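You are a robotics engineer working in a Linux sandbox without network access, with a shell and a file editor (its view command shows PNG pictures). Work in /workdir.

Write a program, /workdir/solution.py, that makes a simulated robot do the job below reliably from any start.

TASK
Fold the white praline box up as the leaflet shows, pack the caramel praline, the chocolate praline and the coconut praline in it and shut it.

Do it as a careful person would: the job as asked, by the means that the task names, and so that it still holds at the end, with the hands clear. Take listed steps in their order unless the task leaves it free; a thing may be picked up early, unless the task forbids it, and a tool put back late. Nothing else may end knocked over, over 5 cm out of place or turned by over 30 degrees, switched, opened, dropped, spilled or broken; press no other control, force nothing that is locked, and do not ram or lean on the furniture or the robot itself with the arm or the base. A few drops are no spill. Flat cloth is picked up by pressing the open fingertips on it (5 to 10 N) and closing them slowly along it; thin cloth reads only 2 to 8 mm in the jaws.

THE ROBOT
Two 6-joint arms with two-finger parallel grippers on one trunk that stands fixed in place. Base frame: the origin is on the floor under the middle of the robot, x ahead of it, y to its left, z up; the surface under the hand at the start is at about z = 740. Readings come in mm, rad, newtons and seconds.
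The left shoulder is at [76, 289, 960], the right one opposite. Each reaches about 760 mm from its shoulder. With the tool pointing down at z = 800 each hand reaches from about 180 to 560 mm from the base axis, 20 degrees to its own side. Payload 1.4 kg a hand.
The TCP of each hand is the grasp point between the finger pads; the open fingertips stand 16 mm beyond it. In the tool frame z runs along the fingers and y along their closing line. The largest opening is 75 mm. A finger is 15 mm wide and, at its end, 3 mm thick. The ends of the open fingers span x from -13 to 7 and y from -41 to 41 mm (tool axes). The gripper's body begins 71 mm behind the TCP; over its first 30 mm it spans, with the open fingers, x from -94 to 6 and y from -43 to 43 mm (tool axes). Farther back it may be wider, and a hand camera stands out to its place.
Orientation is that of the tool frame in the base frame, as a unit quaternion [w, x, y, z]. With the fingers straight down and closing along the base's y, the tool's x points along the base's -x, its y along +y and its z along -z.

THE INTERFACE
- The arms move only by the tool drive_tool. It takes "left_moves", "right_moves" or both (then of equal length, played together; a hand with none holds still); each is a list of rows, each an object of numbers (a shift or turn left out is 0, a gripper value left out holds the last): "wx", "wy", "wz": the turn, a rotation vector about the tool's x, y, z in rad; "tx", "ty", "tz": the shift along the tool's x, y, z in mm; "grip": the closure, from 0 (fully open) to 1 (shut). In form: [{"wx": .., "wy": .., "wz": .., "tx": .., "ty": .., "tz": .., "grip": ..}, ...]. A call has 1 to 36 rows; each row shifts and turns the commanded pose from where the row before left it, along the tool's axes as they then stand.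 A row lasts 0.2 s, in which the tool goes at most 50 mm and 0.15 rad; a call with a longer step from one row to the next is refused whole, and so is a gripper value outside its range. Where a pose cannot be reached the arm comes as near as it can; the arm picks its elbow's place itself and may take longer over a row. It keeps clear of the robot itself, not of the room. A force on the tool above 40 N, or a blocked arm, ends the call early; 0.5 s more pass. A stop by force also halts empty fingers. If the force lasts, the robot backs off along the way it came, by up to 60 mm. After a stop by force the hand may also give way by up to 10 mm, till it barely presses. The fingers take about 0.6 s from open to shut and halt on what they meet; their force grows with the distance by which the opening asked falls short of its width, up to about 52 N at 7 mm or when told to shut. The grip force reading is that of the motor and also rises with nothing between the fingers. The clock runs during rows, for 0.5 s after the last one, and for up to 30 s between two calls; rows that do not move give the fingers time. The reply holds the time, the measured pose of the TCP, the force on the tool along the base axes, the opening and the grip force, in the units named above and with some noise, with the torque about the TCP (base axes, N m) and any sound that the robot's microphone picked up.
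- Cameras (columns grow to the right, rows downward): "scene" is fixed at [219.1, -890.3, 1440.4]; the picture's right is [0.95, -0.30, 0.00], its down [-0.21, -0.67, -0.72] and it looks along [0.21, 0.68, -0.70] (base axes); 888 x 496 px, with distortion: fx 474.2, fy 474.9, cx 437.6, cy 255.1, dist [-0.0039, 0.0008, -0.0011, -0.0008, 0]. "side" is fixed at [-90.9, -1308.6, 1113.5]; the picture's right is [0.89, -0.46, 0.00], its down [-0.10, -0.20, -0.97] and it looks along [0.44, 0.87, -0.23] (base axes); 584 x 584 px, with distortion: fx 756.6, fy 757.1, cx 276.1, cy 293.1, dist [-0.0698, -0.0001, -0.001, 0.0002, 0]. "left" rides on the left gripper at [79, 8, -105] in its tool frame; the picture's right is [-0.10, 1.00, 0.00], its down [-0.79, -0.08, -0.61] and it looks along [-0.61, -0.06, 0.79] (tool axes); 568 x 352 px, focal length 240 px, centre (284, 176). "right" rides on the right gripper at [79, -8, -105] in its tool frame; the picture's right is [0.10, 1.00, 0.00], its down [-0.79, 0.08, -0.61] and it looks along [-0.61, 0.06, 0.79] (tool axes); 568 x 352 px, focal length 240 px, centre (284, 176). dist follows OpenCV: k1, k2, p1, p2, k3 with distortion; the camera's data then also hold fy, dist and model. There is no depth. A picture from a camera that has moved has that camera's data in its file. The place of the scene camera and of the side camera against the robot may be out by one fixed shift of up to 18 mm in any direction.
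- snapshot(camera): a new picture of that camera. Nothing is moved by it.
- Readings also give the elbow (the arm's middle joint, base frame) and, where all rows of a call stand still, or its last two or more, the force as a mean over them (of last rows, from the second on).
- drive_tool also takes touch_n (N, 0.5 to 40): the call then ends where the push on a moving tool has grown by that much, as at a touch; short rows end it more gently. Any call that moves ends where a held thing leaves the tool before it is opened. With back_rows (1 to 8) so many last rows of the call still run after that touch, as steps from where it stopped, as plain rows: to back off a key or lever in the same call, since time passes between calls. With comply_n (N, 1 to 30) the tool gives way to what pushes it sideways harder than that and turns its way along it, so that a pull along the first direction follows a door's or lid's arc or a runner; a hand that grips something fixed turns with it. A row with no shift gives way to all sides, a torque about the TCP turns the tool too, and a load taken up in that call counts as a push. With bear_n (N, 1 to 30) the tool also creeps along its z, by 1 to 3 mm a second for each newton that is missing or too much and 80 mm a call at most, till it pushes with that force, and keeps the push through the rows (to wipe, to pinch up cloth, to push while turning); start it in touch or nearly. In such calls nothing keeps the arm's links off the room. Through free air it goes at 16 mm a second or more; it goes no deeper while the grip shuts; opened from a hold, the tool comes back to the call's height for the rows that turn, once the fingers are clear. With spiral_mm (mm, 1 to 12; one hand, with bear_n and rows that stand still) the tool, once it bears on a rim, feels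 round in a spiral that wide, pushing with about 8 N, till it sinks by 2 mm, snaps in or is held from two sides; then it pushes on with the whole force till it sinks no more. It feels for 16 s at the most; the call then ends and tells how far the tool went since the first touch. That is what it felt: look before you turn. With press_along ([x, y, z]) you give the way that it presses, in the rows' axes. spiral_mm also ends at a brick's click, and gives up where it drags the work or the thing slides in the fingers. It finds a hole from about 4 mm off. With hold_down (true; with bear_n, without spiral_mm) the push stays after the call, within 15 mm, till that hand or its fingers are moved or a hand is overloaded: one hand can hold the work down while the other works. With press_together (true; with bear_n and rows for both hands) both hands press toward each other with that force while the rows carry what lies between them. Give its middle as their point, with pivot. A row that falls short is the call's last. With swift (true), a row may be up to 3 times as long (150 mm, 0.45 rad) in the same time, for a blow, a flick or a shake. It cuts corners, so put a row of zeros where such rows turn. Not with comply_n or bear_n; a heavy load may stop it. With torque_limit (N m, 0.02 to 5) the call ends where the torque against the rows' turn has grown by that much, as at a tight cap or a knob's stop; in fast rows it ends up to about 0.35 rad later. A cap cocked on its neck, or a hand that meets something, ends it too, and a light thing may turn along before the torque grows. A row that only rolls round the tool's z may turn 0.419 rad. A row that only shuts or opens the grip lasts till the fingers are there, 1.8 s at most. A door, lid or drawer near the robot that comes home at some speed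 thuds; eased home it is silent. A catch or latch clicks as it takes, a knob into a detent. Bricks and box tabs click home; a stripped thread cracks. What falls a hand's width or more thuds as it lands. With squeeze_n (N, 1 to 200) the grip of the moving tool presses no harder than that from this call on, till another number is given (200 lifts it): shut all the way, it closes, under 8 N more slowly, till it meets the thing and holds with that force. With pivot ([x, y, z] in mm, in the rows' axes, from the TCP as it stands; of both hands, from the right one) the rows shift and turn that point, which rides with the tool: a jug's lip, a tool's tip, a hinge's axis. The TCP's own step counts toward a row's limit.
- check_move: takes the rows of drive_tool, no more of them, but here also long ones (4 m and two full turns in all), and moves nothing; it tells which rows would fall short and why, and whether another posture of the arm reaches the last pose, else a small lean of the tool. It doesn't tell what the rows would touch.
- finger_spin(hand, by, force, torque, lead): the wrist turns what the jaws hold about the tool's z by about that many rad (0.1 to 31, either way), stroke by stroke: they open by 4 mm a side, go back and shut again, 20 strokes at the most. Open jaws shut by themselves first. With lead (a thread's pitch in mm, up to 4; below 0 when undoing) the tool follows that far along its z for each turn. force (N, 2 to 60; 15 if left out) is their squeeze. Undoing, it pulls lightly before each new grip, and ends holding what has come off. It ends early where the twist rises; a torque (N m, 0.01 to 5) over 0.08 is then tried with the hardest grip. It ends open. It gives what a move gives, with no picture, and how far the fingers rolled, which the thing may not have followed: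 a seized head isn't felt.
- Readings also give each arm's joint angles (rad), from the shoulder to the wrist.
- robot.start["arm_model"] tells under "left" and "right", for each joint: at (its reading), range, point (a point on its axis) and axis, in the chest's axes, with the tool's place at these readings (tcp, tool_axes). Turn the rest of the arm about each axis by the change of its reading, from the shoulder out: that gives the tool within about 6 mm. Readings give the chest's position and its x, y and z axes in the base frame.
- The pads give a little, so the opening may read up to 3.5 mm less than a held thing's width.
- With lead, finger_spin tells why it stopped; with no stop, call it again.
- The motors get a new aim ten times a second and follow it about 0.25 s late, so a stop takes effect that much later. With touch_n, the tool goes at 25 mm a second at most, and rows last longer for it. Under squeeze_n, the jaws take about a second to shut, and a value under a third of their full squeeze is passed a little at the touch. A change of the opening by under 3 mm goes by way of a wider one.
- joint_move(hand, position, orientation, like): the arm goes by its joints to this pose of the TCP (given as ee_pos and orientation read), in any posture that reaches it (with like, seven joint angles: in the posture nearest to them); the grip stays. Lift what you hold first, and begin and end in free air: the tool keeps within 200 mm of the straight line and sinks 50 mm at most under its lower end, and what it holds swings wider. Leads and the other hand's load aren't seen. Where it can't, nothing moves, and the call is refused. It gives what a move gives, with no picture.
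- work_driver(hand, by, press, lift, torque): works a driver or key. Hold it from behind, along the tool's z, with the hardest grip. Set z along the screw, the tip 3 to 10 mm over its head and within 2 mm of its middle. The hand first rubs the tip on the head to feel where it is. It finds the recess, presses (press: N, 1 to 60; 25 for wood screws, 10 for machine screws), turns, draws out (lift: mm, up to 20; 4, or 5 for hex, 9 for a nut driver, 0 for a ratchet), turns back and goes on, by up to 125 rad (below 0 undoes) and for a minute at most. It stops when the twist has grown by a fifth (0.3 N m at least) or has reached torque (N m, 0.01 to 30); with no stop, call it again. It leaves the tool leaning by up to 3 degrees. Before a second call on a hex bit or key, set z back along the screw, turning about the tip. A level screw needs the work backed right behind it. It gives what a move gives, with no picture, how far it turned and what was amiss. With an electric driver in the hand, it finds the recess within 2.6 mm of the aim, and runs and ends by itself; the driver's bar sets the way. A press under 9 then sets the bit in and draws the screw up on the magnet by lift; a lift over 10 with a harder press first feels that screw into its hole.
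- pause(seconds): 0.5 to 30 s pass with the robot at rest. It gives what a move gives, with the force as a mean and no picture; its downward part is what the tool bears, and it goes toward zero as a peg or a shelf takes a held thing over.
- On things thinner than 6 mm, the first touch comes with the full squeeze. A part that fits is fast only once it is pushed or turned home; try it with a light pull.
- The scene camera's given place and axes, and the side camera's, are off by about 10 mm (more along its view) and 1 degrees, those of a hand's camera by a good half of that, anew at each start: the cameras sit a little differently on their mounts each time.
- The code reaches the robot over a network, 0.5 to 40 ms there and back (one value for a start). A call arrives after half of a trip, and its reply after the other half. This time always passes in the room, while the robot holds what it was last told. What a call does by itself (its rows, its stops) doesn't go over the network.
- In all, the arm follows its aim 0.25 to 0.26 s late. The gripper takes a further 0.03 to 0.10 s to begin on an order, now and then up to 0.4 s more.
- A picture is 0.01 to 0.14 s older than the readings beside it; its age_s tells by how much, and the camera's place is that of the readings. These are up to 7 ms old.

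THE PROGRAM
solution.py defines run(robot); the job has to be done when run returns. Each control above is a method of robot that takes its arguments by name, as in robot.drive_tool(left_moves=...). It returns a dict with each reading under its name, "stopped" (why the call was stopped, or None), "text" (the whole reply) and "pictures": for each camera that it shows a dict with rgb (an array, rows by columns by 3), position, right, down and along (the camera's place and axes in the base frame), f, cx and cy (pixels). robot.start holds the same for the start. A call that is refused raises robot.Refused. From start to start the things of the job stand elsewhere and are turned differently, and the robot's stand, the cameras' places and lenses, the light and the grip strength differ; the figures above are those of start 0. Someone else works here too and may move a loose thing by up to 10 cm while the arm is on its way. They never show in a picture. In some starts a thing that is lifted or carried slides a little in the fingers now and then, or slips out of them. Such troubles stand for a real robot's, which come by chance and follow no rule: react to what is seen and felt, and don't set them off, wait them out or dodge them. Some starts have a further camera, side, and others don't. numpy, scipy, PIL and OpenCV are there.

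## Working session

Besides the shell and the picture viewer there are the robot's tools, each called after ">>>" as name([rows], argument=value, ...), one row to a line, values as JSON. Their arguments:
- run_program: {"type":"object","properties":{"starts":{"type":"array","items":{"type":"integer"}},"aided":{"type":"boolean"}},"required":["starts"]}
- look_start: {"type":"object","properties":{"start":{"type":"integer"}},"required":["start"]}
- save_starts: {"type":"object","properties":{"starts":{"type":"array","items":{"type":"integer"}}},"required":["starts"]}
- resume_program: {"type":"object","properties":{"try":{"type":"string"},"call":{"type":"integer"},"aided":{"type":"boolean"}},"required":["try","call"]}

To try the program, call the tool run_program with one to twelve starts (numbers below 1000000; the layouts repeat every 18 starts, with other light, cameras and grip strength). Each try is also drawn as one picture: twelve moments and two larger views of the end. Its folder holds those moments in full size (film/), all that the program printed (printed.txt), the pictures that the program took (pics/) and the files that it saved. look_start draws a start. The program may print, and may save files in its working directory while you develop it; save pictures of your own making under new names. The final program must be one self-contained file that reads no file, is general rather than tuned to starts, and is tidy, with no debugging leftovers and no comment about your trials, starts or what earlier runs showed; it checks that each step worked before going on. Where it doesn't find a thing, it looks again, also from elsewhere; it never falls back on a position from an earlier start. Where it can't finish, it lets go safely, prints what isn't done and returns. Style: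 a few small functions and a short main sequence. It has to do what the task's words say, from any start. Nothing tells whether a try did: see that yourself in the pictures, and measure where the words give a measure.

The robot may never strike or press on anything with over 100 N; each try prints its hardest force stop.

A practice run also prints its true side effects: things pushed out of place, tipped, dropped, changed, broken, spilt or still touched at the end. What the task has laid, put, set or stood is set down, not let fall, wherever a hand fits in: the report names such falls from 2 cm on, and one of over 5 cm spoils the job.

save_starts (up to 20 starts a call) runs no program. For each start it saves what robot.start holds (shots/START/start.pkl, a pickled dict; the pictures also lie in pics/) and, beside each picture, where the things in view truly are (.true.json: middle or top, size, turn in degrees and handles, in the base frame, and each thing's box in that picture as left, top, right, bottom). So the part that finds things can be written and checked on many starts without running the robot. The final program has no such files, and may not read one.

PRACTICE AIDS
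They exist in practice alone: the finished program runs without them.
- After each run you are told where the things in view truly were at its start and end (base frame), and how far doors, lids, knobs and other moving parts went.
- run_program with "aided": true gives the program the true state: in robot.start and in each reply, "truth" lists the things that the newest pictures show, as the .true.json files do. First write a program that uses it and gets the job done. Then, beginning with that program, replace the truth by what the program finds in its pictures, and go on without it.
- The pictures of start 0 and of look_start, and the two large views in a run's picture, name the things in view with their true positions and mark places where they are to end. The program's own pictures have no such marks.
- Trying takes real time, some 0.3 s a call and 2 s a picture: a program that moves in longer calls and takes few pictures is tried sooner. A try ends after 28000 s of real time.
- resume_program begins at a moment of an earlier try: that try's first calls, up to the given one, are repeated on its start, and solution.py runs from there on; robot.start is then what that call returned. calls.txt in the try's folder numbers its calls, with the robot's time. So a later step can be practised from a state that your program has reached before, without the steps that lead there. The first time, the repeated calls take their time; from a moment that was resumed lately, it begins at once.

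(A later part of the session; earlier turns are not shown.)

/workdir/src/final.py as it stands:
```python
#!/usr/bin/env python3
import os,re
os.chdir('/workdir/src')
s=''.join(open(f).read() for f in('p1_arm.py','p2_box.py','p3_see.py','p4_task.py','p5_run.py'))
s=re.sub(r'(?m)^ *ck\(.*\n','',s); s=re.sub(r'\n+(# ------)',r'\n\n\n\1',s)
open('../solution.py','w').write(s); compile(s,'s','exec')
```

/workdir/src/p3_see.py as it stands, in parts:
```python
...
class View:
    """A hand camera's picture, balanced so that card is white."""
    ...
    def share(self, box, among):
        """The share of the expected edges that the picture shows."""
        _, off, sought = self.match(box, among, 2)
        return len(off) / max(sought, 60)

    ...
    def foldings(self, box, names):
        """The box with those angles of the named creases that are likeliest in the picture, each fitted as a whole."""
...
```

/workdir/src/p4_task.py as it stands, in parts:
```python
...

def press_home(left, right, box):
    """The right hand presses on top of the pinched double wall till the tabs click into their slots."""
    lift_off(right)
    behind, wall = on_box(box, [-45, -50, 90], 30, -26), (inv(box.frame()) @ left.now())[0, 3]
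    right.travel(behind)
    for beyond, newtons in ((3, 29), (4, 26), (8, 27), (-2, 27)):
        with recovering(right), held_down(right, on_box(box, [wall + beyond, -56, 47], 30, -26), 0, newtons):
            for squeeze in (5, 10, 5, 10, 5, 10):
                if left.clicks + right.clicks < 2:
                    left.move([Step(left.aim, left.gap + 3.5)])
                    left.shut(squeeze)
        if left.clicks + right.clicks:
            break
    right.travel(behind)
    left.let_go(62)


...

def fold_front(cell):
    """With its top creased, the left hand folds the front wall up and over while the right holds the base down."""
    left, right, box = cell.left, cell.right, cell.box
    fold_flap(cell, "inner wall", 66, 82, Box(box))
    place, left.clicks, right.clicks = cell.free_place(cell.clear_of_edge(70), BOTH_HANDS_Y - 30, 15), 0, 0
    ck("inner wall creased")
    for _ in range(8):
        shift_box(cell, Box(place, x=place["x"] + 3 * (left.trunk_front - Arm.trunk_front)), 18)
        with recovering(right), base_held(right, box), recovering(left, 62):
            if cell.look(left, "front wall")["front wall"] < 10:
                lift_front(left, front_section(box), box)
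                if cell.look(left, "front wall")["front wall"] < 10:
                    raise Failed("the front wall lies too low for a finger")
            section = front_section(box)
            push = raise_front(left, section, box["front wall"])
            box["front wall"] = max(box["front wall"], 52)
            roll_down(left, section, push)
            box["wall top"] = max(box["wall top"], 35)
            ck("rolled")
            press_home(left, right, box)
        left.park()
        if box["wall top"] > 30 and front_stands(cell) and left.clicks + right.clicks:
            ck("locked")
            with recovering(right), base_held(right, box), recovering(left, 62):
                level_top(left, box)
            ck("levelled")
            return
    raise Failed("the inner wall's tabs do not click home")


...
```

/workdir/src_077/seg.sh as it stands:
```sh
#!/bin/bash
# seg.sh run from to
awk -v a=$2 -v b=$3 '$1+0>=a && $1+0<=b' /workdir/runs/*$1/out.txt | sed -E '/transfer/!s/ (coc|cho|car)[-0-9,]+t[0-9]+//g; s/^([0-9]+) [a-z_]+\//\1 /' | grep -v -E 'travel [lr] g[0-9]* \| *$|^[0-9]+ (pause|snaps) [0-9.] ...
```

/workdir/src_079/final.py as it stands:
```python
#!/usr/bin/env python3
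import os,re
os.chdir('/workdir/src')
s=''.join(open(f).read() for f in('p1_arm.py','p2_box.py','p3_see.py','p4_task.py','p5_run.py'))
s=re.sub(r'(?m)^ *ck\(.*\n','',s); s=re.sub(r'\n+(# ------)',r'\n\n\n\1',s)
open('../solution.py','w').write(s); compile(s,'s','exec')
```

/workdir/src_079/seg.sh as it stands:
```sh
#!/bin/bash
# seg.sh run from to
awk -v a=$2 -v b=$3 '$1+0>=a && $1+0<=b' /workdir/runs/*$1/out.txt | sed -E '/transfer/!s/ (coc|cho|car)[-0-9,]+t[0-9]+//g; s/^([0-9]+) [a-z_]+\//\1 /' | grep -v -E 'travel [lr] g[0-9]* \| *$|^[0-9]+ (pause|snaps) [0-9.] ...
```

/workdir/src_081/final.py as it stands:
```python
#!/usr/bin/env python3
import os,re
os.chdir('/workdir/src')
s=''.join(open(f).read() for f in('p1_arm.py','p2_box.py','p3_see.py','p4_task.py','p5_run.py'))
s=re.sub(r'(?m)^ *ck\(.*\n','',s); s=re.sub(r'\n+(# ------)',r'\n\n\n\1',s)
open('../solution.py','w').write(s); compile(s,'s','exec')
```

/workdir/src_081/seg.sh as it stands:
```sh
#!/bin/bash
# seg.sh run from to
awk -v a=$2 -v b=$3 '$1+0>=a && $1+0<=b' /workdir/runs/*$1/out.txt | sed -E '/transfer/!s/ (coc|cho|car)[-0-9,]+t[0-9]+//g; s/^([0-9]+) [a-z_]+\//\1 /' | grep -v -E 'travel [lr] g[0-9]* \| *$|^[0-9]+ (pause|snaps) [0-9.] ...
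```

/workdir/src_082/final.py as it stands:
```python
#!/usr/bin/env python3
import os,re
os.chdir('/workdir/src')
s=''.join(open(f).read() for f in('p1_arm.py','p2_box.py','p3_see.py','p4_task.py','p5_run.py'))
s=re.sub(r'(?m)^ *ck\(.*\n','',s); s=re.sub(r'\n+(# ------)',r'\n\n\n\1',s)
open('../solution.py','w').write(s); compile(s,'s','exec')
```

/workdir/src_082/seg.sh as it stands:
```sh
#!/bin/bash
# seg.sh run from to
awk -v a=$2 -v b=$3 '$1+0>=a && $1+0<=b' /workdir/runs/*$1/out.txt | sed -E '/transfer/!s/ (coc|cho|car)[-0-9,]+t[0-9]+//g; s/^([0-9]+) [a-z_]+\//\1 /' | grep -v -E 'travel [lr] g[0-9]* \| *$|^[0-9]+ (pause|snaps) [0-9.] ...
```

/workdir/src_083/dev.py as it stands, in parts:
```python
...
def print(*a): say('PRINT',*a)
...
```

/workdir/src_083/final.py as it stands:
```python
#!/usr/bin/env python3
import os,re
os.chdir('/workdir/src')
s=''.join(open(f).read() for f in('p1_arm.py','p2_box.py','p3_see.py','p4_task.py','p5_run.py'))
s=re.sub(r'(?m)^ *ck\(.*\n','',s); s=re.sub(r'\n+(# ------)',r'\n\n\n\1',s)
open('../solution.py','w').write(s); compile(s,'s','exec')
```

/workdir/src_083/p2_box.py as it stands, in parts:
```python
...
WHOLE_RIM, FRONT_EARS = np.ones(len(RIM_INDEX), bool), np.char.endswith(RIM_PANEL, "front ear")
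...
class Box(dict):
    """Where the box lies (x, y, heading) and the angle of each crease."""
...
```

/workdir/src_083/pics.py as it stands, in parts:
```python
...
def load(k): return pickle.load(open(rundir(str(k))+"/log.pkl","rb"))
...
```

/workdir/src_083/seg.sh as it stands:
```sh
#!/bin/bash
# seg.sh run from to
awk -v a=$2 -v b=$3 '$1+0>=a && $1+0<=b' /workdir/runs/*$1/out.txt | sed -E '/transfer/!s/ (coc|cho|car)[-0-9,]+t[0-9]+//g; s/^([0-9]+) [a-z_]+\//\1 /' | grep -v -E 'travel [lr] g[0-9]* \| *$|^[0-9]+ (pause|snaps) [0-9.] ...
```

>>> run_program(starts=[209,311,318,108], aided=true)

```text
start 209: the program ran to its end; ended at 1290 s after 756 calls; force stops 3, the hardest at 40 N; side effects: none; picture: runs/087_start209/film.png
truly, at the start (base frame, mm): white praline box middle [497.0, -98.0, 741.0], turned 177.0 degrees; caramel praline middle [500.0, 341.0, 758.0], turned 11.0 degrees; white praline box inside top [497.0, -100.0, 743.0], turned 177.0 degrees; chocolate praline middle [516.0, 262.0, 758.0], turned 51.0 degrees; coconut praline middle [531.0, 183.0, 758.0], turned 91.0 degrees; white praline box right side middle [376.0, -91.0, 741.0], turned to 0.0 degrees (shut 90.0, open 0.0); white praline box right front ear middle [384.0, 37.0, 741.0], turned to -0.0 degrees (shut 90.0, open 0.0); white praline box right back ear middle [368.0, -217.0, 741.0], turned to 0.0 degrees (shut 90.0, open 0.0); white praline box front wall middle [505.0, 29.0, 741.0], turned to -0.0 degrees (shut 90.0, open 0.0); praline board middle [516.0, 262.0, 745.0], turned -169.0 degrees; white praline box wall top middle [507.0, 57.0, 741.0], turned to -0.0 degrees (shut 90.0, open 0.0); white praline box inner wall middle [508.0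, 85.0, 741.0], turned to 0.0 degrees (shut 90.0, open 0.0); white praline box back wall middle [489.0, -225.0, 741.0], turned to -0.0 degrees (shut 90.0, open 0.0); white praline box right lid wing middle [370.0, -342.0, 741.0], turned to 0.0 degrees (shut 90.0, open 0.0); white praline box left side middle [619.0, -105.0, 741.0], turned to 0.0 degrees (shut 90.0, open 0.0); white praline box left front ear middle [626.0, 22.0, 741.0], turned to -0.0 degrees (shut 90.0, open 0.0)
truly, at the end (base frame, mm): white praline box middle [396.0, -125.0, 741.0], turned -179.0 degrees; caramel praline middle [363.0, -152.0, 751.0], turned -4.0 degrees; white praline box inside top [396.0, -127.0, 743.0], turned -179.0 degrees; chocolate praline middle [424.0, -85.0, 751.0], turned 37.0 degrees; coconut praline middle [360.0, -81.0, 751.0], turned 68.0 degrees; praline board middle [516.0, 262.0, 745.0], turned -169.0 degrees; white praline box right back ear middle [329.0, -225.0, 767.0], turned to 89.4 degrees (shut 90.0, open 0.0); white praline box back wall middle [397.0, -228.0, 767.0], turned to 87.6 degrees (shut 90.0, open 0.0); white praline box left back ear middle [466.0, -223.0, 767.0], turned to 89.4 degrees (shut 90.0, open 0.0); white praline box lid middle [396.0, -133.0, 788.0], turned to 94.4 degrees (shut 90.0, open 0.0); white praline box right lid wing middle [304.0, -131.0, 768.0], turned to 88.9 degrees (shut 90.0, open 0.0); white praline box right side middle [299.0, -127.0, 767.0], turned to 89.6 degrees (shut 90.0, open 0.0); white praline box wall top middle [395.0, -27.0, 792.0], turned to 89.8 degrees (shut 90.0, open 0.0); white praline box right front ear middle [327.0, -28.0, 767.0], turned to 89.6 degrees (shut 90.0, open 0.0); white praline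 box front wall middle [395.0, -24.0, 767.0], turned to 89.5 degrees (shut 90.0, open 0.0); white praline box left lid wing middle [487.0, -129.0, 768.0], turned to 93.3 degrees (shut 90.0, open 0.0)
truly, parts that move: white praline box right side turns from 90 (shut) to 0 (open) degrees: 0 at the start, 0 to 131.4 on the way, 89.6 at the end; white praline box right front ear turns from 90 (shut) to 0 (open) degrees: -0 at the start, -1.2 to 149.7 on the way, 89.6 at the end; white praline box right back ear turns from 90 (shut) to 0 (open) degrees: 0 at the start, 0 to 149.6 on the way, 89.4 at the end; white praline box front wall turns from 90 (shut) to 0 (open) degrees: -0 at the start, -1.5 to 92.5 on the way, 89.5 at the end; white praline box wall top turns from 90 (shut) to 0 (open) degrees: -0 at the start, -2.6 to 92.8 on the way, 89.8 at the end; white praline box inner wall turns from 90 (shut) to 0 (open) degrees: 0 at the start, 0 to 125.6 on the way, 90.8 at the end; white praline box back wall turns from 90 (shut) to 0 (open) degrees: -0 at the start, -3.6 to 90.5 on the way, 87.6 at the end; white praline box right lid wing turns from 90 (shut) to 0 (open) degrees: 0 at the start, 0 to 150.6 on the way, 88.9 at the end

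start 311: the program ran to its end; ended at 1270 s after 742 calls; force stops 2, the hardest at 40 N; side effects: none; picture: runs/087_start311/film.png
truly, at the start (base frame, mm): white praline box middle [434.0, -189.0, 741.0], turned 151.0 degrees; caramel praline middle [306.0, 178.0, 758.0], turned 51.0 degrees; white praline box inside top [433.0, -190.0, 743.0], turned 151.0 degrees; chocolate praline middle [368.0, 128.0, 758.0], turned 91.0 degrees; coconut praline middle [430.0, 77.0, 758.0], turned 131.0 degrees; praline board middle [368.0, 128.0, 745.0], turned -129.0 degrees; white praline box right side middle [328.0, -130.0, 741.0], turned to 0.0 degrees (shut 90.0, open 0.0); white praline box right front ear middle [390.0, -18.0, 741.0], turned to -0.0 degrees (shut 90.0, open 0.0); white praline box right back ear middle [267.0, -240.0, 741.0], turned to 0.0 degrees (shut 90.0, open 0.0); white praline box back wall middle [373.0, -300.0, 741.0], turned to -0.0 degrees (shut 90.0, open 0.0); white praline box front wall middle [496.0, -78.0, 741.0], turned to -0.0 degrees (shut 90.0, open 0.0); white praline box inner wall middle [523.0, -29.0, 741.0], turned to 0.0 degrees (shut 90.0, open 0.0); white praline box wall top middle [509.0, -53.0, 741.0], turned to -0.0 degrees (shut 90.0, open 0.0); white praline box right lid wing middle [214.0, -355.0, 741.0], turned to 0.0 degrees (shut 90.0, open 0.0); white praline box left side middle [540.0, -248.0, 741.0], turned to 0.0 degrees (shut 90.0, open 0.0); white praline box lid middle [314.0, -406.0, 741.0], turned to -0.0 degrees (shut 90.0, open 0.0)
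truly, at the end (base frame, mm): white praline box middle [420.0, -120.0, 741.0], turned 180.0 degrees; caramel praline middle [384.0, -153.0, 751.0], turned 21.0 degrees; white praline box inside top [420.0, -122.0, 743.0], turned 180.0 degrees; chocolate praline middle [452.0, -85.0, 751.0], turned 75.0 degrees; coconut praline middle [382.0, -77.0, 751.0], turned 111.0 degrees; praline board middle [368.0, 127.0, 745.0], turned -129.0 degrees; white praline box right back ear middle [351.0, -218.0, 767.0], turned to 89.4 degrees (shut 90.0, open 0.0); white praline box back wall middle [419.0, -223.0, 767.0], turned to 87.6 degrees (shut 90.0, open 0.0); white praline box left back ear middle [488.0, -219.0, 767.0], turned to 89.4 degrees (shut 90.0, open 0.0); red napkin middle [651.0, 260.0, 753.0], its own corners [[719.0, 244.0, 741.0], [726.0, 324.0, 751.0], [550.0, 239.0, 741.0], [658.0, 161.0, 742.0]], 35% lying open; white praline box lid middle [420.0, -127.0, 788.0], turned to 94.4 degrees (shut 90.0, open 0.0); white praline box right lid wing middle [327.0, -124.0, 768.0], turned to 88.0 degrees (shut 90.0, open 0.0); white praline box right side middle [324.0, -120.0, 767.0], turned to 89.6 degrees (shut 90.0, open 0.0); white praline box wall top middle [421.0, -22.0, 792.0], turned to 89.0 degrees (shut 90.0, open 0.0); white praline box right front ear middle [354.0, -21.0, 767.0], turned to 89.6 degrees (shut 90.0, open 0.0); white praline box front wall middle [421.0, -18.0, 767.0], turned to 89.5 degrees (shut 90.0, open 0.0)
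truly, parts that move: white praline box right side turns from 90 (shut) to 0 (open) degrees: 0 at the start, 0 to 137.5 on the way, 89.6 at the end; white praline box right front ear turns from 90 (shut) to 0 (open) degrees: -0 at the start, -4.4 to 149.8 on the way, 89.6 at the end; white praline box right back ear turns from 90 (shut) to 0 (open) degrees: 0 at the start, -4.5 to 149.9 on the way, 89.4 at the end; white praline box back wall turns from 90 (shut) to 0 (open) degrees: -0 at the start, -3 to 90.5 on the way, 87.6 at the end; white praline box front wall turns from 90 (shut) to 0 (open) degrees: -0 at the start, -0.7 to 91.5 on the way, 89.5 at the end; white praline box inner wall turns from 90 (shut) to 0 (open) degrees: 0 at the start, -0.1 to 133.3 on the way, 91.5 at the end; white praline box wall top turns from 90 (shut) to 0 (open) degrees: -0 at the start, -0.6 to 92 on the way, 89 at the end; white praline box right lid wing turns from 90 (shut) to 0 (open) degrees: 0 at the start, 0 to 148 on the way, 88 at the end

start 318: the program ran to its end; ended at 1270 s after 728 calls; force stops 1, the hardest at 40 N; side effects: none; picture: runs/087_start318/film.png
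truly, at the start (base frame, mm): white praline box middle [491.0, -151.0, 741.0], turned 165.0 degrees; caramel praline middle [504.0, 151.0, 758.0], turned -114.0 degrees; white praline box inside top [490.0, -153.0, 743.0], turned 165.0 degrees; chocolate praline middle [431.0, 183.0, 758.0], turned -74.0 degrees; coconut praline middle [358.0, 215.0, 758.0], turned -34.0 degrees; praline board middle [431.0, 183.0, 745.0], turned 66.0 degrees; white praline box right front ear middle [407.0, 4.0, 741.0], turned to -0.0 degrees (shut 90.0, open 0.0); white praline box right side middle [373.0, -120.0, 741.0], turned to 0.0 degrees (shut 90.0, open 0.0); white praline box inner wall middle [538.0, 26.0, 741.0], turned to 0.0 degrees (shut 90.0, open 0.0); white praline box right back ear middle [341.0, -241.0, 741.0], turned to 0.0 degrees (shut 90.0, open 0.0); white praline box wall top middle [531.0, -1.0, 741.0], turned to -0.0 degrees (shut 90.0, open 0.0); white praline box front wall middle [524.0, -29.0, 741.0], turned to -0.0 degrees (shut 90.0, open 0.0); white praline box back wall middle [458.0, -274.0, 741.0], turned to -0.0 degrees (shut 90.0, open 0.0); white praline box right lid wing middle [318.0, -365.0, 741.0], turned to 0.0 degrees (shut 90.0, open 0.0); red napkin middle [701.0, 310.0, 753.0], its own corners [[769.0, 294.0, 741.0], [776.0, 374.0, 751.0], [600.0, 289.0, 741.0], [708.0, 211.0, 742.0]], 35% lying open; white praline box left front ear middle [641.0, -60.0, 741.0], turned to -0.0 degrees (shut 90.0, open 0.0)
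truly, at the end (base frame, mm): white praline box middle [411.0, -133.0, 741.0], turned -179.0 degrees; caramel praline middle [373.0, -167.0, 751.0], turned -153.0 degrees; white praline box inside top [411.0, -134.0, 743.0], turned -179.0 degrees; chocolate praline middle [440.0, -92.0, 751.0], turned -103.0 degrees; coconut praline middle [371.0, -89.0, 751.0], turned -26.0 degrees; praline board middle [431.0, 183.0, 745.0], turned 66.0 degrees; white praline box right back ear middle [345.0, -233.0, 766.0], turned to 89.5 degrees (shut 90.0, open 0.0); white praline box back wall middle [414.0, -235.0, 767.0], turned to 87.6 degrees (shut 90.0, open 0.0); white praline box left back ear middle [482.0, -229.0, 767.0], turned to 89.5 degrees (shut 90.0, open 0.0); white praline box lid middle [412.0, -140.0, 788.0], turned to 94.4 degrees (shut 90.0, open 0.0); white praline box right lid wing middle [320.0, -139.0, 768.0], turned to 90.9 degrees (shut 90.0, open 0.0); white praline box right side middle [315.0, -135.0, 767.0], turned to 90.0 degrees (shut 90.0, open 0.0); white praline box wall top middle [409.0, -34.0, 792.0], turned to 87.9 degrees (shut 90.0, open 0.0); white praline box left lid wing middle [503.0, -135.0, 768.0], turned to 90.0 degrees (shut 90.0, open 0.0); white praline box right front ear middle [342.0, -36.0, 767.0], turned to 89.6 degrees (shut 90.0, open 0.0); white praline box front wall middle [409.0, -31.0, 767.0], turned to 89.4 degrees (shut 90.0, open 0.0)
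truly, parts that move: white praline box right front ear turns from 90 (shut) to 0 (open) degrees: -0 at the start, -5.6 to 150 on the way, 89.6 at the end; white praline box right side turns from 90 (shut) to 0 (open) degrees: 0 at the start, 0 to 138.3 on the way, 90 at the end; white praline box inner wall turns from 90 (shut) to 0 (open) degrees: 0 at the start, 0 to 130.4 on the way, 91.4 at the end; white praline box right back ear turns from 90 (shut) to 0 (open) degrees: 0 at the start, -5.8 to 149.8 on the way, 89.5 at the end; white praline box wall top turns from 90 (shut) to 0 (open) degrees: -0 at the start, -1.4 to 91.3 on the way, 87.9 at the end; white praline box front wall turns from 90 (shut) to 0 (open) degrees: -0 at the start, -1.5 to 91.4 on the way, 89.4 at the end; white praline box back wall turns from 90 (shut) to 0 (open) degrees: -0 at the start, -3.3 to 90.5 on the way, 87.6 at the end; white praline box right lid wing turns from 90 (shut) to 0 (open) degrees: 0 at the start, 0 to 153.6 on the way, 90.9 at the end

start 108: the program ran to its end; ended at 1365 s after 773 calls; force stops 0; side effects: none; picture: runs/087_start108/film.png
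truly, at the start (base frame, mm): white praline box middle [493.0, -252.0, 741.0], turned 154.0 degrees; caramel praline middle [463.0, 53.0, 758.0], turned -160.0 degrees; white praline box inside top [493.0, -254.0, 743.0], turned 154.0 degrees; chocolate praline middle [436.0, 128.0, 758.0], turned -120.0 degrees; coconut praline middle [408.0, 203.0, 758.0], turned -80.0 degrees; white praline box right side middle [384.0, -199.0, 741.0], turned to 0.0 degrees (shut 90.0, open 0.0); white praline box right back ear middle [329.0, -313.0, 741.0], turned to 0.0 degrees (shut 90.0, open 0.0); white praline box right front ear middle [439.0, -84.0, 741.0], turned to -0.0 degrees (shut 90.0, open 0.0); white praline box back wall middle [438.0, -366.0, 741.0], turned to -0.0 degrees (shut 90.0, open 0.0); white praline box right lid wing middle [283.0, -430.0, 741.0], turned to 0.0 degrees (shut 90.0, open 0.0); white praline box front wall middle [549.0, -138.0, 741.0], turned to -0.0 degrees (shut 90.0, open 0.0); white praline box wall top middle [561.0, -112.0, 741.0], turned to -0.0 degrees (shut 90.0, open 0.0); white praline box inner wall middle [573.0, -87.0, 741.0], turned to 0.0 degrees (shut 90.0, open 0.0); white praline box lid middle [385.0, -476.0, 741.0], turned to 0.0 degrees (shut 90.0, open 0.0); praline board middle [436.0, 128.0, 745.0], turned 20.0 degrees; white praline box left side middle [603.0, -305.0, 741.0], turned to 0.0 degrees (shut 90.0, open 0.0)
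truly, at the end (base frame, mm): white praline box middle [390.0, -125.0, 741.0], turned -178.0 degrees; caramel praline middle [355.0, -154.0, 751.0], turned 175.0 degrees; white praline box inside top [390.0, -126.0, 743.0], turned -178.0 degrees; chocolate praline middle [423.0, -84.0, 751.0], turned -142.0 degrees; coconut praline middle [350.0, -84.0, 751.0], turned -117.0 degrees; white praline box right back ear middle [325.0, -226.0, 766.0], turned to 89.5 degrees (shut 90.0, open 0.0); white praline box back wall middle [394.0, -227.0, 767.0], turned to 87.6 degrees (shut 90.0, open 0.0); praline board middle [436.0, 128.0, 745.0], turned 20.0 degrees; white praline box left back ear middle [462.0, -220.0, 767.0], turned to 89.4 degrees (shut 90.0, open 0.0); white praline box lid middle [390.0, -132.0, 788.0], turned to 94.4 degrees (shut 90.0, open 0.0); white praline box right lid wing middle [298.0, -132.0, 768.0], turned to 89.0 degrees (shut 90.0, open 0.0); white praline box right side middle [293.0, -128.0, 767.0], turned to 90.0 degrees (shut 90.0, open 0.0); white praline box wall top middle [386.0, -26.0, 791.0], turned to 91.3 degrees (shut 90.0, open 0.0); white praline box front wall middle [386.0, -23.0, 767.0], turned to 89.4 degrees (shut 90.0, open 0.0); white praline box right front ear middle [319.0, -29.0, 767.0], turned to 89.6 degrees (shut 90.0, open 0.0); white praline box left lid wing middle [481.0, -126.0, 768.0], turned to 93.7 degrees (shut 90.0, open 0.0)
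truly, parts that move: white praline box right side turns from 90 (shut) to 0 (open) degrees: 0 at the start, 0 to 137 on the way, 90 at the end; white praline box right back ear turns from 90 (shut) to 0 (open) degrees: 0 at the start, -3.8 to 149.8 on the way, 89.5 at the end; white praline box right front ear turns from 90 (shut) to 0 (open) degrees: -0 at the start, -3.6 to 149.4 on the way, 89.6 at the end; white praline box back wall turns from 90 (shut) to 0 (open) degrees: -0 at the start, -3.4 to 90.5 on the way, 87.6 at the end; white praline box right lid wing turns from 90 (shut) to 0 (open) degrees: 0 at the start, 0 to 149.8 on the way, 89 at the end; white praline box front wall turns from 90 (shut) to 0 (open) degrees: -0 at the start, -0.8 to 91.4 on the way, 89.4 at the end; white praline box wall top turns from 90 (shut) to 0 (open) degrees: -0 at the start, -0.7 to 94.8 on the way, 91.3 at the end; white praline box inner wall turns from 90 (shut) to 0 (open) degrees: 0 at the start, 0 to 134.1 on the way, 87.9 at the end
```

```bash
cd /workdir; cp -r src src_087; cd src; ./o.py 4
```

```text
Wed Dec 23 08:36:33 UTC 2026
087_start108 [31 stage 0 t=24] 34:NS0 46:NS20 58:NS30 >395,-225 61:NS30 73:NS47 [96 calibrated t=136] 99:FS0 111:FS23 123:FS39 B48 136:FS80 [136 far side t=217] >400,-225 139:NS46 B45 152:NS79 [152 stage 1 t=244] >400,-225 155:FF-1 176:FF88 179:FB-1 200:FB89 203:NF-1 224:NF88 227:NB-1 248:NB89 [248 stage 2 t=408] 251:IW3 263:IW17 275:IW30 B48 288:IW77 >400,-185 [288 inner wall creased t=482] 291 303 310:FW4(0) 322:FW16 [350 rolled t=581] 430:FW0(52) sh0.73 433:FW0(52) sh0.69 <PRINT BADLOOK False -1,0,0> 440:FW55 sh0.67 [460 rolled t=802] 478:FW88 [478 locked t=828] [493 levelled t=857] [493 stage 3 t=857] >400,-130 497:sh0.79 509:sh0.76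 512:NW0 524:NW19 536:NW36 B45 549:NW79 560:NW87 571:NW89 [571 near wing t=1013] >400,-130 574:TF5(0) 586:TF23 B7 599:TF53 [599 tuck flap t=1063] 602:FG0 614:FG22 626:FG39 B48 639:FG80 650:FG95 [650 far wing t=1172] [650 stage 4 t=1172] 655:sh0.76 Paoh Pa Pa 676 Poh Ph Ph 697:sh0.79 Po Po Paoh [715 stage 5 t=1252] 719:BW1 LID0 727:TF50 [736 lid lifted t=1291] 743:BW23 LID0 [757 tucked t=1332] 770:BW89 LID91 [770 stage 6 t=1355] [773 end t=1365]
087_start209 [31 stage 0 t=24] 34:NS2 <the right arm: row 12: 40 N > 43:NS2 55:NS17 <the right arm: row 16: 40 N > 64:NS17 76:NS28 >395,-200 79:NS28 91:NS45 [114 calibrated t=157] 117:FS0 129:FS25 141:FS39 B48 154:FS80 [154 far side t=242] >440,-200 157 169 172:NS44 B39 185:NS76 196:NS76 [196 stage 1 t=311] >420,-200 199:FF-1 220:FF88 223:FB-1 244:FB88 247:NF-0 268:NF88 271:NB1 292:NB89 [292 stage 2 t=472] 295:IW5(0) 307:IW9 319:IW21 331:IW38 B48 344:IW70 >408,-160 [344 inner wall creased t=573] 347 359 366:FW3 378:FW16 [412 rolled t=690] 434:FW88 [434 locked t=721] [449 levelled t=751] [449 stage 3 t=751] >408,-130 453 465 468:NW0 480:NW21 492:NW35 B39 505:NW75 516:NW80 519:NW80 530:NW89 [530 near wing t=907] >400,-130 533:sh0.74 545 548:TF2 560:TF25 B7 573:TF54 [573 tuck flap t=976] 576:FG5(1) <the right arm: row 12: 40 N > 585:FG5(1) 597:FG22 609:FG39 B48 622:FG81 633:FG95 [633 far wing t=1095] [633 stage 4 t=1095] 638 Paoh Pa Pa 659 Poh Ph Poh 680 Po Po Paoh [698 stage 5 t=1178] 702:BW1 LID0 710:TF51 [719 lid lifted t=1217] 726:BW23 LID0 [740 tucked t=1258] 753:BW87 LID95 [753 stage 6 t=1281] [756 end t=1290]
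087_start311 [31 stage 0 t=24] 34:NS0 46:NS16(12) 58:NS33 >395,-205 61:NS33 73:NS45 85:NS49 [108 calibrated t=146] 111:FS0 123:FS0(4) 135:FS22 147:FS41 B48 160:FS80 [160 far side t=252] >400,-205 163:NS47 B48 176:NS81 [176 stage 1 t=278] >400,-205 179:FF-1 200:FF88 203:FB-1 224:FB89 227:NF-0 248:NF88 251:NB-1 272:NB89 [272 stage 2 t=439] 275:IW2 287:IW17 299:IW28 B48 312:IW77 >400,-165 [312 inner wall creased t=519] 315 327 334:FW4(0) sh0.76 346:FW14 [364 rolled t=604] 386:FW87 [386 locked t=636] [401 levelled t=665] [401 stage 3 t=665] >400,-130 405 417 420:NW0 432:NW11 444:NW30 B48 457:NW79 468:NW82 479:NW88 490:NW88 501:NW89 [501 near wing t=865] >400,-130 504:sh0.78 516:sh0.78 519:TF2 531:TF22 543:TF43 B7 556:TF56 [556 tuck flap t=955] 559:FG0 <the right arm: row 11: 40 N > 568:FG0 580:FG21 592:FG38 B48 605:FG79 616:FG93 [616 far wing t=1076] [616 stage 4 t=1076] 621 Po Paoh Paoh Pao 645 Paoh Poha Poh 666 Paoh Pao Paoh [684 stage 5 t=1159] 688:BW1 LID0 696:TF52 [705 lid lifted t=1198] 712:BW23 LID0 [726 tucked t=1238] 739:BW87 LID93 [739 stage 6 t=1261] [742 end t=1270]
087_start318 [31 stage 0 t=25] 34:NS0 46:NS6 58:NS25 >395,-200 61:NS25 73:NS48 [96 calibrated t=138] 99:FS0 111:FS25 B48 124:FS80 [124 far side t=192] >400,-200 127:NS47 B48 140:NS80 [140 stage 1 t=218] >400,-200 143:FF-2 164:FF88 167:FB-1 190:FB89 193:NF-0 214:NF88 217:NB-1 238:NB89 [238 stage 2 t=383] 241:IW3 253:IW9 265:IW23 B48 278:IW76 >400,-160 [278 inner wall creased t=462] 281 293 300:FW4(0) 312:FW15 [348 rolled t=570] 368:FW88 [368 locked t=598] [383 levelled t=628] [383 stage 3 t=628] >400,-130 387:sh0.73 399:sh0.62 402:NW0 414:NW6 426:NW26 B48 439:NW80 450:NW83 461:NW86 472:NW86 483:NW86 494:NW86 505:NW91 [505 near wing t=885] >400,-130 508:TF2 <the right arm: row 12: 40 N > 517:TF2 529:TF22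 541:TF40 B7 554:TF55 [554 tuck flap t=967] 557:FG0 569:FG5 581:FG26 B48 594:FG81 605:FG91 [605 far wing t=1078] [605 stage 4 t=1078] 610:sh0.57 Pah Pa Pa 631 Poh Ph Ph 652:sh0.78 Po Po Paoh [670 stage 5 t=1159] 674:BW1 LID0 682:TF52 [691 lid lifted t=1198] 698:BW24 LID0 [712 tucked t=1238] 725:BW93(88) LID88(94) [725 stage 6 t=1260] [728 end t=1270]
```

```bash
cd /workdir/src; export OMP_NUM_THREADS=1; ./seg.sh 087_start108 322 480 | sed 's/the held thing left the tool.*/LEFT/; s/press_hom/ph/g; s/fold_fron/ff/' | cut -c1-110 | awk 'NR<62 || NR>112'; cat > t16.py <<'E'
from rp import *
import glob
for run in sorted(glob.glob('/workdir/runs/087*')):
  L=pickle.load(open(run+'/log.pkl','rb')); o=[]
  for e in L:
    if e.get('fit') and e['prior']['wall top']>80:
        h,p=list(e['r']['pictures'].items())[0]; v=View(p,None,e['camera']); b=Box(e['fit'])
        if v.share(b,WHOLE_RIM)<0.85 and not e['names']:
            f=next(v.foldings(b,[])); o.append(f"{e['n']}{h[0]}:{v.share(b,WHOLE_RIM):.2f}>{v.share(f,WHOLE_RIM):.2f}")
  print(run[-3:],*o)
E
python3 t16.py
```

```text
322 LOOK FW16(14) at -1,2,0 sh0.95 1s
324 approach l e 1,2,-3 F 1,1,4 g75 | 
325 raise_fro l e 1,-2,0 F 4,2,7 g75 | 
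326 raise_fro l e 11,-1,-9 F 9,3,3 g75 | FW65
327 raise_fro l e 7,-1,-7 F 9,3,2 g75 | FW72
328 raise_fro l e 1,-1,-4 F 11,4,1 g75 | FF88 FW82
329 raise_fro l e -1,0,-3 F 7,2,0 g75 | NF89 FF89 FW86
330 roll_down l e -5,3,0 F 9,4,2 g42 | NS78 FS79 NF95 FF96 FW91 WT2 IW88
331 roll_down l e -4,1,3 F 7,4,11 g40 | NS80 FS81 NF94 FF94 WT3 IW99
332 roll_down l e -1,-1,-10 F 7,6,12 g38 | NS84 FS84 NF90 FF90 FW90 WT14 IW117
333 roll_down l e -9,-5,-6 F -2,0,-1 g33 | 405,-190 NS86 FS86 WT19 IW123 stopped in row 13 (left hand): LEFT
334 press_aga r e 3,4,5 F -1,-1,0 g30 | WT16 IW124 stopped in row 2 (left hand): LEFT
335 press_aga r e 2,5,2 F -4,1,23 g30 | IW126
336 roll_down l e -12,-3,-8 F 0,1,-1 g32 | 406,-192 WT18 stopped in row 4 (left hand): LEFT
337 press_aga r e 3,5,2 F -3,3,23 g30 | 
338 roll_down l e -13,-6,-10 F -1,0,0 g32 | 408,-194 WT19 IW127 stopped in row 4 (left hand): LEFT
339 press_aga r e 3,7,2 F -3,1,22 g30 | WT18
340 roll_down l e -17,-7,-10 F -3,-3,0 g32 | 410,-198 stopped in row 4 (left hand): LEFT
341 press_aga r e 4,7,2 F -3,2,20 g30 | 410,-196
342 roll_down l e -17,-11,-12 F -5,-1,0 g29 | 412,-200 NS87 FS87 WT23 stopped in row 15 (left hand): LEFT
343 press_aga r e 5,8,2 F -3,1,22 g30 | WT24
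344 roll_down l e -13,-9,-15 F -6,-4,3 g26 | WT25
345 roll_down l e -25,-12,-7 F 2,2,-1 g26 | 414,-202 WT27 IW126 stopped in row 3 (left hand): LEFT
346 press_aga r e 5,8,2 F -2,2,23 g30 | 
347 roll_down l e -27,-13,-7 F 1,1,-1 g23 | 416,-206 WT33 IW125 stopped in row 10 (left hand): LEFT
348 press_aga r e 6,9,2 F -2,1,22 g30 | 416,-204 WT32
349 roll_down l e -17,-11,-13 F -10,-7,0 g13 | NS88 FS88 WT50 IW123
350 shut l e -15,-10,-13 F -12,-6,0 g10/27 | 415,-202 WT56 IW122
351 lift_off r e 10,8,4 F 1,1,6 g30 | 415,-198 WT58 IW121
352 withdraw r e 2,1,-3 F 0,-1,-3 g30 | 408,-187 h89 t1 WT59 IW120 BW-1
354 travel r g30 | 406,-184 t0
355 approach r e -2,2,-3 F 0,1,1 g0 | 
356 held_down r e -6,11,-28 F 0,-1,25 g0 | BW0
357 ph l e -1,-4,-7 F -2,-2,-3 g14 | t2 WT54 IW119 BW1
358 shut l e 1,-4,-5 F -2,-2,0 g8/20 | FW91 WT58 IW121
359 ph l e 1,-4,-5 F -2,-2,0 g12 | FW90 WT56 IW119
360 shut l e 1,-4,-4 F -3,-4,0 g9/7 | WT58 IW121
361 ph l e 0,-4,-2 F -7,-5,-1 g13 | t3 WT53 IW120
362 shut l e 0,-3,-2 F -4,-2,-2 g10/5 | WT56 IW121
363 ph l e -1,-3,-1 F -9,-7,-2 g12 | WT53
364 shut l e 0,-4,-1 F -6,-3,0 g12/3 | 407,-184 t2 IW120 stopped in row 1 (left hand): LEFT
365 press_aga r e -9,9,-31 F 0,2,26 g0 | 406,-184 t3 FW91 WT58 IW122
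366 ph l e -2,1,0 F -3,-2,-1 g16 | FW90 WT51 IW118
367 shut l e -1,1,0 F -3,-3,1 g13/4 | t2 WT52 IW121
368 ph l e -2,0,1 F 0,0,0 g16 | FS87 WT49 IW119
369 shut l e 1,1,0 F -3,-2,0 g10/9 | 407,-184 FS88 WT55 IW122
370 lift_off r e -3,5,-17 F -2,9,1 g0 | WT57 IW121 BW0
371 withdraw r e -1,0,-8 F 0,-1,-2 g0 | WT58 IW120
373 approach r e -2,-1,-1 F 1,1,2 g0 | 
374 held_down r e -9,10,-29 F 1,-2,23 g0 | BW1
375 ph l e -1,0,-1 F -4,-2,0 g14 | WT53 IW119 BW0
376 shut l e 0,1,-1 F -2,-1,0 g8/38 | FW91 WT57 IW122
377 ph l e 0,1,-1 F -2,-2,0 g11 | FW90 WT55 IW119
378 shut l e 0,1,-1 F -4,-1,1 g8/28 | WT58 IW121
379 ph l e -3,2,0 F -6,-3,-1 g15 | t1 WT52 IW118
380 shut l e -1,0,0 F -1,0,0 g13/4 | IW121
381 ph l e -2,0,0 F -4,-1,-1 g16 | FS87 WT48 IW119
382 shut l e 1,1,0 F 3,1,1 g10/9 | FS88 WT56 IW121
383 ph l e -2,-1,0 F -7,-3,-1 g16 | NS87 FS87 WT48 IW119
384 shut l e -3,0,0 F -1,0,0 g14/4 | t0 NS88 IW121
385 ph l e -4,0,0 F -1,0,0 g18 | NS87 IW117
447 roll_down l e -4,-3,13 F 2,4,20 g38 | NS83 FS83 NF99 FF100 FW87 IW73
448 pause 5 | 407,-178 FS84 NF95 FF96 FW84 WT33 IW74
449 pause 5 | NS85 FS85 NF88 FF89 FW79 WT37 IW77
450 pause 5 | FF88 FW78 WT38
451 pause 5 | NS86 FS86
452 pause 5 | WT39
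453 pause 5 | FW77
454 roll_down l e 2,-4,16 F 6,7,19 g26 | 407,-177 NS88 FS88 NF89 FF89 FW80 WT38 IW86
457 pause 5 | WT39
458 pause 5 | 408,-177 NF90 FF90 FW90 WT58 IW115
459 roll_down l e -4,4,-20 F -6,-1,0 g12 | IW119
460 shut l e -3,4,-20 F -6,-2,0 g9/33 | 408,-176 WT59 IW120
461 lift_off r e 4,4,4 F 0,2,5 g29 | WT60
462 withdraw r e 4,0,3 F 0,0,-3 g30 | 407,-175 WT61 IW119
463 travel r g30 | 407,-174 h88
464 travel r g30 | 407,-173
465 approach r e -2,1,-1 F 0,-1,2 g0 | 
466 held_down r e 1,5,-1 F -6,-1,30 g0 | 407,-172 t1 WT62 IW118 BW-1
467 ph l e 3,3,-10 F 1,1,-4 g12 | 406,-171 t4 NS89 FS89 WT83 IW96 BW-3 heard: click, click
468 shut l e 4,3,-10 F -2,-1,-1 g10/6 | 406,-170 t2 WT84 IW97 BW-2
469 lift_off r e 6,1,8 F 0,-6,2 g0 | 407,-168 t0 BW0
470 withdraw r e 2,-1,3 F 0,-1,-2 g0 | 
472 let_go l e 4,3,-7 F 0,1,-2 g62 | WT82
473 withdraw l e 0,3,-3 F -5,-4,-2 g62 | 
476 travel r e 2,1,3 F 0,0,-1 g75 | 
478 LOOK FW88(90) at 1,1,0 sh0.91 1s
480 approach r e 0,3,-2 F -1,0,3 g30 | 
108 497r:0.79>0.90 509r:0.76>0.88 655l:0.76>0.88 697l:0.79>0.87
209 453r:0.83>0.92 465r:0.81>0.92 533r:0.74>0.89 545r:0.80>0.91
311 405r:0.82>0.91 417r:0.80>0.89 504r:0.78>0.90 516r:0.78>0.89 645l:0.84>0.89
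318 387r:0.73>0.89 399r:0.62>0.87 610l:0.57>0.89 652l:0.78>0.90
```

```bash
cd /workdir/src; ./final.py; wc /workdir/solution.py; python -m py_compile /workdir/solution.py && echo ok; grep -n "print\|open(\|pickle\|truth" /workdir/solution.py | head -40
```

```text
 1404  8813 71526 /workdir/solution.py
ok
911:        print("Trying again:", trouble)
1398:        print("The box is folded, packed and shut.")
1400:        print(f"Stopped: {trouble}. Not done: {'; '.join(undone)}.")
```

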